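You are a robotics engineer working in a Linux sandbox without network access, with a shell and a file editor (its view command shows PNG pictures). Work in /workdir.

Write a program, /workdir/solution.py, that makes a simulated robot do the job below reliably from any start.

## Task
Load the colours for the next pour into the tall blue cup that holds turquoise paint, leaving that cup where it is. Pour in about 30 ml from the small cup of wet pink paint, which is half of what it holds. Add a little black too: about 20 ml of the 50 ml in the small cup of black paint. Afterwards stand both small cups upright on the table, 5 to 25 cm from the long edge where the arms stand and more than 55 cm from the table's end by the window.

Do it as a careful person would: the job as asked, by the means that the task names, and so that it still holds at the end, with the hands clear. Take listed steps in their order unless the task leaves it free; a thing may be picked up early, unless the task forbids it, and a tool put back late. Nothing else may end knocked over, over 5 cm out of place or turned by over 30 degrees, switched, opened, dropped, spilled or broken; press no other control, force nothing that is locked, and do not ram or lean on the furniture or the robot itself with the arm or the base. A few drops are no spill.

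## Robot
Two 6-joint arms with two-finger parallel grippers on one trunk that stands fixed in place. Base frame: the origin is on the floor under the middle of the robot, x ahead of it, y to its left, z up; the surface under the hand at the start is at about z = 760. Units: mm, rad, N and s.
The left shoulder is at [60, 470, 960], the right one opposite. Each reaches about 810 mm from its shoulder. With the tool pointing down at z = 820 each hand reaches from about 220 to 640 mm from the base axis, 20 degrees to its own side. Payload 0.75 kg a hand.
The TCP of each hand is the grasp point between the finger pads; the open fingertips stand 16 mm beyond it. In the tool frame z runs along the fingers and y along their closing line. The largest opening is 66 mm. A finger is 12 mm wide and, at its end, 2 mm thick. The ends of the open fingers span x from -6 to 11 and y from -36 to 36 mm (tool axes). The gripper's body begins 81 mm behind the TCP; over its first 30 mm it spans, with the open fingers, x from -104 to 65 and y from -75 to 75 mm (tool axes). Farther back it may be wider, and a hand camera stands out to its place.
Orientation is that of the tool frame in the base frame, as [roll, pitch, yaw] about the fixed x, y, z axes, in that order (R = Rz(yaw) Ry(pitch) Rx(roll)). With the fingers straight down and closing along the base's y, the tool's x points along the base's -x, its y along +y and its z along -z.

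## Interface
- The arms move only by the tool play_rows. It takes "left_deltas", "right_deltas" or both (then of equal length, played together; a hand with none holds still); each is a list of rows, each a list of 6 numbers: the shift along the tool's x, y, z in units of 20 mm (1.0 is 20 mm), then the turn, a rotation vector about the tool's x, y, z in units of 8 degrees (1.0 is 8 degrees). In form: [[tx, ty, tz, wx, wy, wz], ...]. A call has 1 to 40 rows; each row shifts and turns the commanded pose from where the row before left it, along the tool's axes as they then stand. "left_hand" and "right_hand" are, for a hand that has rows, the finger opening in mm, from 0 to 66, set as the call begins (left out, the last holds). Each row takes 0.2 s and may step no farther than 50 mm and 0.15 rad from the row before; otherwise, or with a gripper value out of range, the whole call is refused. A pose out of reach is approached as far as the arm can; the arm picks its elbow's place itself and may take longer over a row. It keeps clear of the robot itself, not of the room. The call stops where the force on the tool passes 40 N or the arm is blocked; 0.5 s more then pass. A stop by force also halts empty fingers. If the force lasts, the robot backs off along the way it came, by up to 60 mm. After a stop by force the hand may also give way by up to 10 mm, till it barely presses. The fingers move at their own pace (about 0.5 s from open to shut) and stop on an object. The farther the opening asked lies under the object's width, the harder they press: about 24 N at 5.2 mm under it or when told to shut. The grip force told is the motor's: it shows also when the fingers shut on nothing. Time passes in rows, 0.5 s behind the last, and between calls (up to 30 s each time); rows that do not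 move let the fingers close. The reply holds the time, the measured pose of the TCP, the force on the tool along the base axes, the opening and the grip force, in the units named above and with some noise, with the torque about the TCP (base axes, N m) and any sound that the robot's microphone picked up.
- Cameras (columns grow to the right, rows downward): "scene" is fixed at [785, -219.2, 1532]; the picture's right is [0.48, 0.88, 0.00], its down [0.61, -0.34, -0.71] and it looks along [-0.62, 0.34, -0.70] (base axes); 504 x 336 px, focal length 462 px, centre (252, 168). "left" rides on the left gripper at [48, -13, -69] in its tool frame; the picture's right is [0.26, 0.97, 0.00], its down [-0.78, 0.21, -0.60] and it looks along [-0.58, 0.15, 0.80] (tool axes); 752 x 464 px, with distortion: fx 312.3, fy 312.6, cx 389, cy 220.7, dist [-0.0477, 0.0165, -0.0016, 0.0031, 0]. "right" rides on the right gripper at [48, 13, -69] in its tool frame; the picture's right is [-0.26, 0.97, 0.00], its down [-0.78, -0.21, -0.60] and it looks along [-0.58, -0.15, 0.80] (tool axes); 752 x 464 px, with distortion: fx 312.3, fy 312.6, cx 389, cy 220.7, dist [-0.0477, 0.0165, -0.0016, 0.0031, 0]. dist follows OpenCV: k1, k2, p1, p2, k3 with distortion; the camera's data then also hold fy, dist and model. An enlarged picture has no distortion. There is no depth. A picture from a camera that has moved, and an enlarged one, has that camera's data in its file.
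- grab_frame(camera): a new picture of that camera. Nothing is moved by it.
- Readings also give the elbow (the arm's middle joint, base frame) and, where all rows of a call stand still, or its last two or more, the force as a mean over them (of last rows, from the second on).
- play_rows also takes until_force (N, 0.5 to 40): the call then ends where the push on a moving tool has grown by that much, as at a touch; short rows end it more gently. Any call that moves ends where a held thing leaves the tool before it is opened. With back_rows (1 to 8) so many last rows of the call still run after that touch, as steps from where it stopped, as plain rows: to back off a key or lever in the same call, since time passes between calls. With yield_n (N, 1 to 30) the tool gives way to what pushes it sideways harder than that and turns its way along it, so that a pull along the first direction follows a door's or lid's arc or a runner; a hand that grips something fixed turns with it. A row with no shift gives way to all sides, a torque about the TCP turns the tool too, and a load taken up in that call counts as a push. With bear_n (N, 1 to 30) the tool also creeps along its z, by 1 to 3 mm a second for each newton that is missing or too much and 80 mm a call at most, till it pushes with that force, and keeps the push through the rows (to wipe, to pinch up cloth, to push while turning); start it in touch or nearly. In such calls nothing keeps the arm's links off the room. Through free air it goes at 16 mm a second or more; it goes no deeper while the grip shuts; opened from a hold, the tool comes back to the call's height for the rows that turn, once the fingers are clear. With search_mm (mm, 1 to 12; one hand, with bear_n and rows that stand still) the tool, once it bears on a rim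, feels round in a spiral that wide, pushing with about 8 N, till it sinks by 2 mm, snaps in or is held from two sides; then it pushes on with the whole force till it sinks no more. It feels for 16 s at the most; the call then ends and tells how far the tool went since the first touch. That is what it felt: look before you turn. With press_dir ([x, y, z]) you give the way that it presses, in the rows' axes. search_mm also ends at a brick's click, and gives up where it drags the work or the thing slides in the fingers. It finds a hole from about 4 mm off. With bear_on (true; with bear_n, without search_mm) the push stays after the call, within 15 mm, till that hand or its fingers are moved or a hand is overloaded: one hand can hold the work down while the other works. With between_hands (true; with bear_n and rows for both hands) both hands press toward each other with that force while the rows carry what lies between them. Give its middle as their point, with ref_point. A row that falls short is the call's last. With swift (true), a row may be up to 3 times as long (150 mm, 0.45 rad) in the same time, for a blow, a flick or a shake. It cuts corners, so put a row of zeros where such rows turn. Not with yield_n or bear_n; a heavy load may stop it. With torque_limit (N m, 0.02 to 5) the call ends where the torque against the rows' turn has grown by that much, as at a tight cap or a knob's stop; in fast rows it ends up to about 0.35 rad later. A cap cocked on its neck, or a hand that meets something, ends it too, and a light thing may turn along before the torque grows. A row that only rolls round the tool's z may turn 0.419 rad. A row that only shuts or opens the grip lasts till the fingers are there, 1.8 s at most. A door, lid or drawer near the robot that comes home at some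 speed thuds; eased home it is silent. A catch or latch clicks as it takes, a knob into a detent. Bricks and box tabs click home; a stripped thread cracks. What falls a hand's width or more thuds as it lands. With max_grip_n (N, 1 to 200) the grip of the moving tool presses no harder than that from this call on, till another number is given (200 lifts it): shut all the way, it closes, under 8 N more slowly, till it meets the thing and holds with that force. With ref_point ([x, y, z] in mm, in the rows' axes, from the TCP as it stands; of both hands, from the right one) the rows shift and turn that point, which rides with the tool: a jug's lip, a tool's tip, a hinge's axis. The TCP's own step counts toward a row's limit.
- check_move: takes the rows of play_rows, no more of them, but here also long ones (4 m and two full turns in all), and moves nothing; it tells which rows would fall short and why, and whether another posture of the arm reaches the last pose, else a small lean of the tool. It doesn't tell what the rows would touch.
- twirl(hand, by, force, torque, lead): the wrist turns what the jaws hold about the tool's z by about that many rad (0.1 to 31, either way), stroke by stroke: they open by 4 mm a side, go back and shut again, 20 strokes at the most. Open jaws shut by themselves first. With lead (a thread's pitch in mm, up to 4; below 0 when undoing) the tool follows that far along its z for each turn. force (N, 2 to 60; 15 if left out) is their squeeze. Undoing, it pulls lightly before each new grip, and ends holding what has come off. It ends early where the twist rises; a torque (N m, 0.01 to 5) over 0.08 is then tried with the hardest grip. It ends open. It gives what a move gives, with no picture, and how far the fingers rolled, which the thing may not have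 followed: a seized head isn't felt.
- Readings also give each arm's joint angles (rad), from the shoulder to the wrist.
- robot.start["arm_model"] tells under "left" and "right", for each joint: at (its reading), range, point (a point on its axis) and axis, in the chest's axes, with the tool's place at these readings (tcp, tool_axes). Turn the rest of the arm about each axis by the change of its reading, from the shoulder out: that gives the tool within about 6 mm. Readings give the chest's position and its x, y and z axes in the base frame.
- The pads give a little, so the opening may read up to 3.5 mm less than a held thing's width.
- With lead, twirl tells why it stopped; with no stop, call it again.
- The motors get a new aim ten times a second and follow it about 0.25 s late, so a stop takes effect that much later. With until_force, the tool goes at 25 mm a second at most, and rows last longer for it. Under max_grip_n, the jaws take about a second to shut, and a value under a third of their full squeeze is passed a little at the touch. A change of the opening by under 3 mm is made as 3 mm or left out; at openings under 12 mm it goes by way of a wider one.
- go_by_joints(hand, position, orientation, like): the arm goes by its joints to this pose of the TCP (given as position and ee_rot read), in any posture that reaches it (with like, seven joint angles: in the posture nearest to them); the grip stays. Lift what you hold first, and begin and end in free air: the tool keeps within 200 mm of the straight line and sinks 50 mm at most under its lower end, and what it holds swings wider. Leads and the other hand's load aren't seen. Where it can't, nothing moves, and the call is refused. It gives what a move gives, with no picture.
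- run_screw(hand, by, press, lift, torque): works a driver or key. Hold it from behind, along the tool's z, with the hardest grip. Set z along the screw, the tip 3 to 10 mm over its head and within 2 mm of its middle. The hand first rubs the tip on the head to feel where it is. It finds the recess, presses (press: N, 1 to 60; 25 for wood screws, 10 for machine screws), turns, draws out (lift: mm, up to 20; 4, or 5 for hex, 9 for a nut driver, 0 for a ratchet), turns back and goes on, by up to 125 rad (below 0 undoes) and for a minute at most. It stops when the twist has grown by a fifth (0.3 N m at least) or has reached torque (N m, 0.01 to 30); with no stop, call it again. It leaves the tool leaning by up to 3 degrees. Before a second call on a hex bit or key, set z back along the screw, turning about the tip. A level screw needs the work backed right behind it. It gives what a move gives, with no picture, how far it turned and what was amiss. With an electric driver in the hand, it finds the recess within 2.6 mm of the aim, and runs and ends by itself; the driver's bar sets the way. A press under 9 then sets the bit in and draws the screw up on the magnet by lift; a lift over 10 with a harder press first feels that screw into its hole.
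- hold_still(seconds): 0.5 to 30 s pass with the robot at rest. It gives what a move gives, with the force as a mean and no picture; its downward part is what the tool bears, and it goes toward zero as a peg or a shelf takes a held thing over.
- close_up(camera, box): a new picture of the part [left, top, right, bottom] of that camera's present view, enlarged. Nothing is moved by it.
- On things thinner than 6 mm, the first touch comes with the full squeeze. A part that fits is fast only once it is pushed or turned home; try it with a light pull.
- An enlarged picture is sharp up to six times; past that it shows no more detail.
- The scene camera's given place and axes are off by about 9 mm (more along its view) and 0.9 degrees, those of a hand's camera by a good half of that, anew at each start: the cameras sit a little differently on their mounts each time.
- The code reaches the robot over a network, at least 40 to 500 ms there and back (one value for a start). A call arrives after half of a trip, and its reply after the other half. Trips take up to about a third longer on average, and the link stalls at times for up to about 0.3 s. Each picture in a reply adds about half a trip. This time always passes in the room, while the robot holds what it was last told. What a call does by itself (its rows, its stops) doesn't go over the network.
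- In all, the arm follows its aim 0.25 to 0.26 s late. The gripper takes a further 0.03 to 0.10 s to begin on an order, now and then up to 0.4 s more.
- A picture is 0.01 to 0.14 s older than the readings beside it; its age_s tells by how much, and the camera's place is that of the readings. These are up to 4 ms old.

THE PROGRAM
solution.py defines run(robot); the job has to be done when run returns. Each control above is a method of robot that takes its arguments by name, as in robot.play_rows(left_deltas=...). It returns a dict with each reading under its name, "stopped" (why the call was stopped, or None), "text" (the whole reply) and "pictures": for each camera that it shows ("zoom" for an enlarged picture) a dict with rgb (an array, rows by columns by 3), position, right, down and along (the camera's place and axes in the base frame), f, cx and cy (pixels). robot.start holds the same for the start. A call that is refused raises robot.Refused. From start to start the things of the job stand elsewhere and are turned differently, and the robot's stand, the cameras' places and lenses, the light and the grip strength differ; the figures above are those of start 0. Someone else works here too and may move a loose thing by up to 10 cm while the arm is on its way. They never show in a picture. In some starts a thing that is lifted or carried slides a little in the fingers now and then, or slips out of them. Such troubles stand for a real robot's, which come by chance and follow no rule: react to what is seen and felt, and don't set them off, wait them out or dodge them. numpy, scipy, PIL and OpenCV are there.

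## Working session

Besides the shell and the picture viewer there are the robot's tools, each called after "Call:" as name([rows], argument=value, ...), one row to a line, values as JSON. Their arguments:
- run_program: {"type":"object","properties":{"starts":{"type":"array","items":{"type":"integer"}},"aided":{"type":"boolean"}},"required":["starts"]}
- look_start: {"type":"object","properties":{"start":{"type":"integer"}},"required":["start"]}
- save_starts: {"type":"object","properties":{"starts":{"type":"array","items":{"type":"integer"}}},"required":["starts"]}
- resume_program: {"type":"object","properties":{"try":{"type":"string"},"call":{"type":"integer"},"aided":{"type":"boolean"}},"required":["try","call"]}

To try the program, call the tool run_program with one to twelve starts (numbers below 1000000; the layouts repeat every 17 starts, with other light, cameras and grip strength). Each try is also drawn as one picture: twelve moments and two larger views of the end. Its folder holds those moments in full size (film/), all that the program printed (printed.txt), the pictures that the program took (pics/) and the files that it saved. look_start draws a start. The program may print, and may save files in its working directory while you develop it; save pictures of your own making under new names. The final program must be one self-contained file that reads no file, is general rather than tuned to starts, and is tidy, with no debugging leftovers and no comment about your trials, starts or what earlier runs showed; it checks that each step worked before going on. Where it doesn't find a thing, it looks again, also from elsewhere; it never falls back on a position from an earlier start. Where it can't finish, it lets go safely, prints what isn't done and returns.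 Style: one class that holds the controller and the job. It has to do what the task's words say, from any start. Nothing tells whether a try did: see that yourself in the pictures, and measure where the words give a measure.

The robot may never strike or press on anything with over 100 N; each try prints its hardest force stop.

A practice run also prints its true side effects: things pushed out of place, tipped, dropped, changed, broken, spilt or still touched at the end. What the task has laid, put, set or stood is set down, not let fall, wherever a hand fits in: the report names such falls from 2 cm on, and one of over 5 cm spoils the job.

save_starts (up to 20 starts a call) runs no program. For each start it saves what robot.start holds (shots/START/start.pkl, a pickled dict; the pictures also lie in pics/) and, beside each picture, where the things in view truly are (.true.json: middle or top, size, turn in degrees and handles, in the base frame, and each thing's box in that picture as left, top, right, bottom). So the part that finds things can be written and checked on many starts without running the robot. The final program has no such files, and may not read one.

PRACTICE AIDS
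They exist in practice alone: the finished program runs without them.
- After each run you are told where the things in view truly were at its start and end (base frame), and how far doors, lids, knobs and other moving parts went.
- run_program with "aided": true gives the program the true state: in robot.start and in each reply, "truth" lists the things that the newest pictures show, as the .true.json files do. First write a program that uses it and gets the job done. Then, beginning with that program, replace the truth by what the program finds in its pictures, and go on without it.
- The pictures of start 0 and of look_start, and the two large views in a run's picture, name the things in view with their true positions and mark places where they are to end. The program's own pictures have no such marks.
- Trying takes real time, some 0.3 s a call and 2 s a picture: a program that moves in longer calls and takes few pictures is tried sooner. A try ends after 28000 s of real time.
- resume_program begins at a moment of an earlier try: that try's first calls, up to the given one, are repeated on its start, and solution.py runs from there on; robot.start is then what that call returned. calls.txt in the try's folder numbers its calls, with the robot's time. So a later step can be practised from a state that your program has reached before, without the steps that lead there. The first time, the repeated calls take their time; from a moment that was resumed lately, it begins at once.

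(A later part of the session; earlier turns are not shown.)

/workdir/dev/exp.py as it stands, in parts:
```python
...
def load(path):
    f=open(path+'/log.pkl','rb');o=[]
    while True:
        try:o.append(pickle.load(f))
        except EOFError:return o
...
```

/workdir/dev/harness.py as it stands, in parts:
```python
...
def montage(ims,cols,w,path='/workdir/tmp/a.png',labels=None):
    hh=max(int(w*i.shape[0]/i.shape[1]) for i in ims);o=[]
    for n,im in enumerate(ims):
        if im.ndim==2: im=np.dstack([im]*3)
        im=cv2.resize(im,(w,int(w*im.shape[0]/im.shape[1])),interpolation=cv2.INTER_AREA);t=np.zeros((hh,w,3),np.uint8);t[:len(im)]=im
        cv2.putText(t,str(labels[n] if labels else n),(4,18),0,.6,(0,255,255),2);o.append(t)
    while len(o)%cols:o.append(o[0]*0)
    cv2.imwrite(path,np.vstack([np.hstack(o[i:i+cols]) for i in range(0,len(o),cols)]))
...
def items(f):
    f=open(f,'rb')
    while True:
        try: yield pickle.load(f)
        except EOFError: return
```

```bash
cd /workdir; cat runs/011_start0/printed.txt | cut -c1-220 | head -120; ls runs/011_start0 | head -80
```

```text
14 21.9 survey -766.50 [  0. 180.] [253.6  68.8] [-61.1 366. ] [-195.3   71.2]
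21 33.5 scene blue 0.92 [1.43 1.43 0.  ]
21 33.5 scene pink 0.94 [1.71 1.71 0.  ]
21 33.5 scene black 0.97 [0. 0. 0.]
21 33.5 plan pink left 1 [-112.5 -115.     0. ]
23 37.5 high 0.98 [ 16.1 -19.4   0. ]
25 39.7 low 0.98 [ 20.6 -17.1   0. ]
27 42.2 standing ml 55.1 sure 0.70 [1.   0.98] moved [-3.5  0.7 -1.7] lean [-1.6  2.4] ov 0.001 -0.003 w 65.9 F 0.1 true tilt 0 err [ 4.  -3.8  7.4]
30 46.5 at cup [ 2.6 -0.7  0.8] 1.00
31 46.5 open ml 60.0 sure 0.78 [0.98 1.  ] moved [-0.17  0.27 -0.03] lean [0.7  0.05] ov 0.003 0.003 w 65.9 F 0.0 true tilt 0 err [ 5.6 -1.7  6.5]
32 50.4 shut 51.90 8.90
33 50.4 held ml 58.9 sure 0.87 [0.93 1.  ] moved [-0.47  1.26 -1.48] lean [-1.8 -2.3] ov 0.021 0.028 w 51.9 F 8.9 true tilt 0 err [ 6.  -2.2  5.1]
35 52.9 held ml 59.1 sure 0.84 [0.95 1.  ] moved [ 0.21  0.53 -0.01] lean [-1.1  -1.52] ov 0.023 0.027 w 51.9 F 8.9 true tilt 0 err [ 5.8 -2.   5.4]
37 56.8 held ml 58.7 sure 0.83 [0.95 1.  ] moved [ 0.28 -0.7   0.18] lean [-1.5 -2.6] ov 0.021 0.028 w 51.9 F 9.3 true tilt 1 err [ 3.6 -2.1  6. ]
38 56.8 scene blue 0.93 [-1.71  1.43  0.  ]
38 56.8 scene black 0.98 [-0.  0.  0.]
38 56.8 pour plan 1.12 [-112.5 -115.   -15. ]
41 64.1 arc 0.42 0.43
41 64.1 blue [-8.6  5.9 -1.7] err [2.4 1.2 4.8]
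43 66.6 held ml 57.2 sure 0.75 [0.94 0.98] moved [0.3 1.5 2.1] lean [0.95 1.22] ov 0.028 0.029 w 51.0 F 9.5 true tilt 0 err [3.3 2.7 7.4]
44 70.5 lip err [-0.15  0.5  -0.73]
45 70.5 before [-0.58 -0.69  0.04] 0.91
48 77.1 tilt 54.5 read 54.6 true 54 pos [-2.2  0.3 -2.6] off blue [-1.9  4.5 -6.9]
51 82.4 held ml 41.6 sure 0.74 [0.92 1.  ] moved [-0.57 -1.12  0.24] lean [-2.2 -1.2] ov 0.024 0.026 w 51.0 F 9.0 true tilt 2 err [3.7 2.4 7.4]
51 82.4 round pink poured 17.06 extra -2.00
53 86.0 arc 0.33 0.34
53 86.0 blue [0.36 0.54 0.22] err [2.8 1.7 5.1]
55 88.5 held ml 38.3 sure 0.75 [0.93 0.99] moved [0.07 0.57 0.07] lean [-2.1 -0.8] ov 0.024 0.027 w 51.0 F 8.9 true tilt 2 err [3.8 1.9 7.9]
56 93.0 lip err [-0.24  0.45  1.97]
57 93.0 before [ 0.06 -0.89 -0.26] 0.97
60 98.4 tilt 59.5 read 59.4 true 59 pos [-1.8  1.  -4.5] off blue [-3.1  4.6 -6.6]
63 104.1 held ml 29.4 sure 0.71 [0.93 0.94] moved [ 0.15 -0.11  0.1 ] lean [-1.6  -0.85] ov 0.025 0.024 w 50.8 F 8.8 true tilt 2 err [3.5 1.9 7.1]
63 104.1 round pink poured 29.25 extra 3.00
63 104.1 place 2.38 [1020.  105.] -115.22
66 111.5 held ml 32.1 sure 0.85 [0.94 1.  ] moved [ 0.1 -0.2  4.4] lean [-1.56 -1.46] ov 0.026 0.026 w 50.2 F 8.7 true tilt 2 err [ 5.2 -1.1  5.9]
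67 116.9 down [ 1.2 -1.4 -6.6] [-10.4, 1.6, 8.8] 48.90
68 118.5 down [ 1.3 -1.  -9.9] [-2.5, -0.1, 10.9] 48.50
72 123.9 standing ml 32.8 sure 0.86 [0.97 1.  ] moved [ 2.6  0.5 14.3] lean [-1.07 -0.63] ov -0.003 -0.003 w 65.9 F 0.1 true tilt 0 err [ 7.2 -2.1  6.5]
81 145.8 scene blue 0.93 [-1.71  1.43  0.  ]
81 145.8 scene pink 0.96 [-7.1  6.1  0. ]
81 145.8 scene black 0.97 [0. 0. 0.]
81 145.8 plan black left 1 [-90. -90. -15.]
83 150.7 high 1.05 [-14.  -4.   0.]
85 153.1 low 1.05 [-10.  -4.   0.]
87 155.9 standing ml 43.5 sure 0.97 [1.   0.98] moved [-1.4  6.6 -0.1] lean [-6.   3.9] ov -0.007 -0.005 w 65.9 F 0.1 true tilt 0 err [4.  0.8 7.3]
90 160.2 at cup [ 0.6  4.9 -1.8] 0.83
92 161.5 at cup [-1.8 -1.  -2.3] 0.97
93 161.5 open ml 49.1 sure 0.82 [0.96 0.85] moved [ 0.33 -0.08 -0.05] lean [ 1.26 -0.05] ov -0.007 -0.012 w 65.9 F 0.1 true tilt 0 err [7.8 2.  7.3]
94 165.3 shut 45.80 8.10
95 165.3 held ml 46.9 sure 0.84 [0.92 0.89] moved [ 3.5 -0.7 -0.6] lean [10.3  4.5] ov 0.042 0.004 w 45.8 F 8.1 true tilt 0 err [6.9 3.3 6.8]
97 167.9 held ml 49.7 sure 0.90 [0.98 0.38] moved [0.34 0.14 0.3 ] lean [ 2.2 -0.4] ov 0.048 0.079 w 45.8 F 8.7 true tilt 10 err [9.2 4.  7.7]
99 171.9 held ml 48.6 sure 0.92 [0.96 0.37] moved [1.04 0.1  1.06] lean [6.1 0.1] ov 0.065 0.075 w 45.8 F 8.6 true tilt 10 err [7.  6.3 8.6]
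100 171.9 scene blue 0.93 [-1.71  1.43  0.  ]
100 171.9 scene pink 0.95 [-7.1  6.1  0. ]
100 171.9 pour plan 1.10 [ -90.3 -100.     0. ]
103 179.2 arc 0.18 0.19
103 179.2 blue [ 4.9 10.2 -0.2] err [8.1 9.1 7.6]
105 181.7 held ml 47.1 sure 0.69 [0.98 0.73] moved [-3.9 -2.7  3.1] lean [-8.7 -5.1] ov 0.010 0.026 w 44.7 F 8.1 true tilt 9 err [7.3 2.1 8.8]
106 185.8 lip err [-0.12  0.35 -0.93]
107 185.8 before [0.24 0.07 0.13] 1.00
110 192.2 tilt 50.1 read 50.4 true 48 pos [-0.12 -0.11 -0.83] off blue [-7.9 -7.6 -5.7]
113 197.3 held ml 36.2 sure 0.70 [0.95 0.89] moved [2.1 2.1 0.4] lean [8.7 5.2] ov 0.042 0.018 w 44.5 F 8.0 true tilt 5 err [5.1 2.7 8.6]
113 197.3 round black poured 12.46 extra -2.00
115 201.1 arc 0.25 0.28
115 201.1 blue [-0.2 -0.6 -2.7] err [8.  8.5 5. ]
117 203.6 held ml 36.6 sure 0.62 [0.9  0.85] moved [ 0.6  -0.15  0.72] lean [0.51 0.45] ov 0.050 0.023 w 44.5 F 8.3 true tilt 9 err [ 5.4  3.5 10.3]
118 208.2 lip err [-0.14  0.76 -0.58]
119 208.2 before [ 0.2  2.4 -0.5] 0.92
122 213.6 tilt 55.1 read 55.2 true 45 pos [ 1.07 -0.98 -0.72] off blue [-8.8 -6.9 -2.4]
125 219.0 held ml 37.0 sure 0.64 [0.91 0.79] moved [-1.88 -1.15 -1.03] lean [-4.7 -1.6] ov 0.024 0.022 w 44.5 F 8.2 true tilt 10 err [6.8 2.4 8.5]
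125 219.0 round black poured 11.62 extra 3.00
127 222.6 arc 0.31 0.31
127 222.6 blue [-0.01 -0.23 -0.2 ] err [7.9 8.3 4.8]
129 225.1 held ml 37.0 sure 0.77 [0.91 0.93] moved [0.29 0.35 0.45] lean [-2.6 -0.9] ov 0.030 0.018 w 44.5 F 8.2 true tilt 10 err [6.1 4.  8.9]
130 229.9 lip err [ 0.65  0.97 -0.78]
131 229.9 before [ 0.47  1.54 -1.5 ] 0.86
134 235.4 tilt 60.1 read 60.0 true 50 pos [ 0.36 -1.28  0.15] off blue [-8.6 -5.  -1.7]
137 241.1 held ml 33.4 sure 0.66 [0.89 0.84] moved [-0.01 -0.16 -0.24] lean [-3.4 -1.8] ov 0.029 0.022 w 44.5 F 8.5 true tilt 9 err [6.5 3.5 8.4]
137 241.1 round black poured 15.22 extra 8.00
139 244.8 arc 0.28 0.28
139 244.8 blue [ 0.15  0.31 -0.17] err [8.1 8.6 4.6]
141 247.3 held ml 32.9 sure 0.70 [0.88 0.89] moved [0.59 0.78 0.03] lean [-1.51 -1.05] ov 0.035 0.022 w 44.5 F 7.9 true tilt 9 err [6.2 4.  9.3]
142 252.4 lip err [ 0.68  0.47 -1.18]
143 252.4 before [-0.02 -0.67 -0.16] 0.98
146 257.5 tilt 63.0 read 62.9 true 53 pos [ 0.88 -0.38 -0.28] off blue [-8.2 -5.7 -2.9]
149 263.2 held ml 29.8 sure 0.71 [0.83 0.91] moved [-0.65 -0.63  0.12] lean [-3.4 -1.2] ov 0.030 0.020 w 44.5 F 8.3 true tilt 9 err [6.8 2.9 8.6]
149 263.2 round black poured 18.77 extra 10.96
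149 263.2 place 2.10 [1120.  195.] -85.06
152 271.5 held ml 29.6 sure 0.59 [0.97 0.86] moved [-2.7  0.   5.5] lean [-1.4  -0.53] ov 0.038 0.024 w 43.0 F 9.1 true tilt 8 err [6.6 2.3 7.1]
153 276.7 down [ 4.3 -1.5  0.5] [-14.0, -4.7, 17.8] 42.80
157 282.3 standing ml 34.6 sure 0.84 [0.93 1.  ] moved [ 3.8  0.6 -1.8] lean [11.6 -0.6] ov 0.033 0.001 w 65.7 F 0.1 true tilt 0 err [9.7 3.7 2. ]
167 306.7 scene blue 0.93 [1.43 1.43 0.  ]
167 306.7 scene pink 0.96 [-7.1  6.1  0. ]
167 306.7 scene black 0.90 [-8. 18.  0.]
{'pink': np.float64(29.247394001807272), 'black': np.float64(18.768327991677864)} [np.True_, np.True_]
blue.pkl
calls.txt
cups.pkl
film
film.png
fit027.jpg
fit031.jpg
fit033.jpg
fit035.jpg
fit037.jpg
fit041.jpg
fit043.jpg
fit048.jpg
fit051.jpg
fit053.jpg
fit055.jpg
fit060.jpg
fit063.jpg
fit066.jpg
fit072.jpg
fit087.jpg
fit093.jpg
fit095.jpg
fit097.jpg
fit099.jpg
fit103.jpg
fit105.jpg
fit110.jpg
fit113.jpg
fit115.jpg
fit117.jpg
fit122.jpg
fit125.jpg
fit127.jpg
fit129.jpg
fit134.jpg
fit137.jpg
fit139.jpg
fit141.jpg
fit146.jpg
fit149.jpg
fit152.jpg
fit157.jpg
log.pkl
pics
printed.txt
solution.py
```

```bash
cd /workdir; cat tmp/feas.py | head -30; cat dev/exp.py | head -60; python3 - <<'E'
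import json
d=json.load(open('shots/6/pics/000_scene.true.json')) if __import__('os').path.exists('shots/6/pics/000_scene.true.json') else None
import glob;print(glob.glob('shots/6/*')+glob.glob('shots/6/pics/*'))
E
```

```text
import sys;sys.path.insert(0,'dev')
from kin import *
import pickle,json
def truth(i):
    T={}
    for c in ['scene','left','right']:
        for t in json.load(open(f'shots/{i}/pics/000_{c}.true.json'))['things']: T[t['name']]=t
    return [np.array(T[n]['centre'],float) for n in ['used cup with dried pink paint','small paint cup','blue rinsing cup']]
if __name__=='__main__':
  s=pickle.load(open('shots/0/start.pkl','rb'))
  for h in SH:
    print(like(h,ik(h,np.array(s[h+'_position']),Rot.from_euler('xyz',s[h+'_ee_rot']).as_matrix(),1)[0]),s[h+'_joint angles'])
  phi=np.radians(50);G=grip_axes(phi)
  for i in range(17):
    pk,bk,bl=truth(i)
    for nm,c in (('pink',pk),('black',bk)):
      out=[]
      for h in SH:
        for br in (1,-1):
          al=np.radians(np.arange(-180,180,10.))
          R=(rz(al)@G)[:,None].repeat(3,1)
          P=np.array([c[0],c[1],790])+np.stack([-50*heading(al)+UP*60,0*heading(al),UP*150+0*heading(al)],1)
          mg,qg=margin(h,P,R,br)
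          if mg.max()<0: continue
          for psi in np.radians([-90,-60,-30,0,30,60,90]):
            th=np.radians([0,15,30,45,55,65,75])
            be=al+psi
            C=rz(be)[:,None]@ry(th)[None]@rz(-psi)
            lip=np.array([bl[0],bl[1],870])-20*heading(be)[:,None]+UP*np.array([85,70,55,42,40,40,40])[:,None]
            P2=lip-C@(30*heading(psi)+UP*28)
import pickle,numpy as np
from kin import *
np.set_printoptions(precision=1,suppress=True,linewidth=200)
class Log:
    def __init__(s,robot):
        s.r=robot;s.start=robot.start;s.Refused=robot.Refused;s.n=0;s.f=open('log.pkl','wb');s.put('start',{},robot.start)
    def put(s,name,kw,r):
        d={k:v for k,v in r.items() if k!='pictures'};d['pictures']={c:{k:v for k,v in p.items() if k!='rgb'} for c,p in r.get('pictures',{}).items()}
        pickle.dump((s.n,name,kw,d),s.f);s.f.flush()
    def __getattr__(s,name):
        def call(**kw):
            s.n+=1;r=getattr(s.r,name)(**kw);s.put(name,kw,r);return r
        return call
def load(path):
    f=open(path+'/log.pkl','rb');o=[]
    while True:
        try:o.append(pickle.load(f))
        except EOFError:return o
class Exp:
    def __init__(s,robot):
        s.robot=Log(robot);s.st=dict(robot.start);s.cmd={h:s.pose(h) for h in SH};s.T={}
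        s.note(robot.start)
    def note(s,r):
        s.st.update(r)
        for t in r.get('truth',[]): s.T[t['name']]={k:t.get(k) for k in t if k not in ('name','size','box','foot_top_z')}
        if r.get('stopped'): print('STOP',r['stopped'])
        if 'out of reach' in r['text']: raise SystemExit([l for l in r['text'].split('\n') if 'out of reach' in l])
        return r
    def pose(s,h): return np.array(s.st[h+'_position']),Rot.from_euler('xyz',s.st[h+'_ee_rot']).as_matrix()
    def joints(s,h,P,R,br):
        q,_=ik(h,P,R,br)
        s.note(s.robot.go_by_joints(hand=h,position=list(map(float,P)),orientation=list(map(float,Rot.from_matrix(R).as_euler('xyz'))),like=like(h,q)))
        s.cmd[h]=(P,R);s.rep(h,P,R)
    def rep(s,h,P,R):
        p,r=s.pose(h);print(s.robot.n,s.st['clock'],'err',p-P,np.degrees(Rot.from_matrix(r@R.T).as_rotvec()),'F',s.st[h+'_ft_force'],s.st[h+'_width'],s.st[h+'_gripper_force'])
    def go(s,h,poses,mm=20,deg=5,still=0,**kw):
        rows=[];p,r=s.cmd[h]
        for P,R in poses:
            w=Rot.from_matrix(r.T@R).as_rotvec();n=max(1,int(np.ceil(max(np.linalg.norm(P-p)/mm,np.degrees(np.linalg.norm(w))/deg))))
            d=(P-p)/n
            for k in range(n):
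                rows.append([float(v) for v in (*(r.T@d/20),*(np.degrees(w/n)/8))]);r=r@Rot.from_rotvec(w/n).as_matrix()
            p,r=P,R
        rows+=[[0.]*6]*still
        for k in range(0,len(rows),40): s.note(s.robot.play_rows(**{h+'_deltas':rows[k:k+40]},**kw))
        s.cmd[h]=(p,r);s.rep(h,p,r)
    def shot(s,c): return s.note(s.robot.grab_frame(camera=c))['pictures'][c]
    def zoom(s,c,box): return s.note(s.robot.close_up(camera=c,box=[int(v) for v in box]))['pictures']['zoom']
    def scene_zoom(s,P,mm):
        c=s.robot.start['pictures']['scene'];d=P-c['position'];z=d@c['along'];u=c['cx']+c['f']*d@c['right']/z;v=c['cy']+c['f']*d@c['down']/z;k=mm*c['f']/z
        return s.zoom('scene',[max(0,u-1.5*k),max(0,v-k),min(504,u+1.5*k),min(336,v+k)])
['shots/6/start.pkl', 'shots/6/pics', 'shots/6/pics/000_scene.png', 'shots/6/pics/000_left.json', 'shots/6/pics/000_left.png', 'shots/6/pics/000_scene.json', 'shots/6/pics/000_scene.true.json', 'shots/6/pics/000_right.true.json', 'shots/6/pics/000_right.png', 'shots/6/pics/000_left.true.json', 'shots/6/pics/000_right.json']
```

```bash
cd /workdir; cat > tmp/v1.py <<'E'
import sys;sys.path.insert(0,'/workdir/dev')
from harness import *
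ims=[];lab=[]
for st in (0,1,3,6):
    L=[c for c in items(f'runs/011_start{st}/cups.pkl')]
    for kind in ('pink','black'):
        C=[c for c in L if c[2]==kind and not c[6]]
        for c in ([C[0],C[-1]] if C else []):
            ims.append(c[1].image[:,150:630,::-1].copy());lab.append(f'{st} {c[0]}')
montage(ims,4,480,labels=lab)
E
python3 tmp/v1.py
```

```text
(no output)
```

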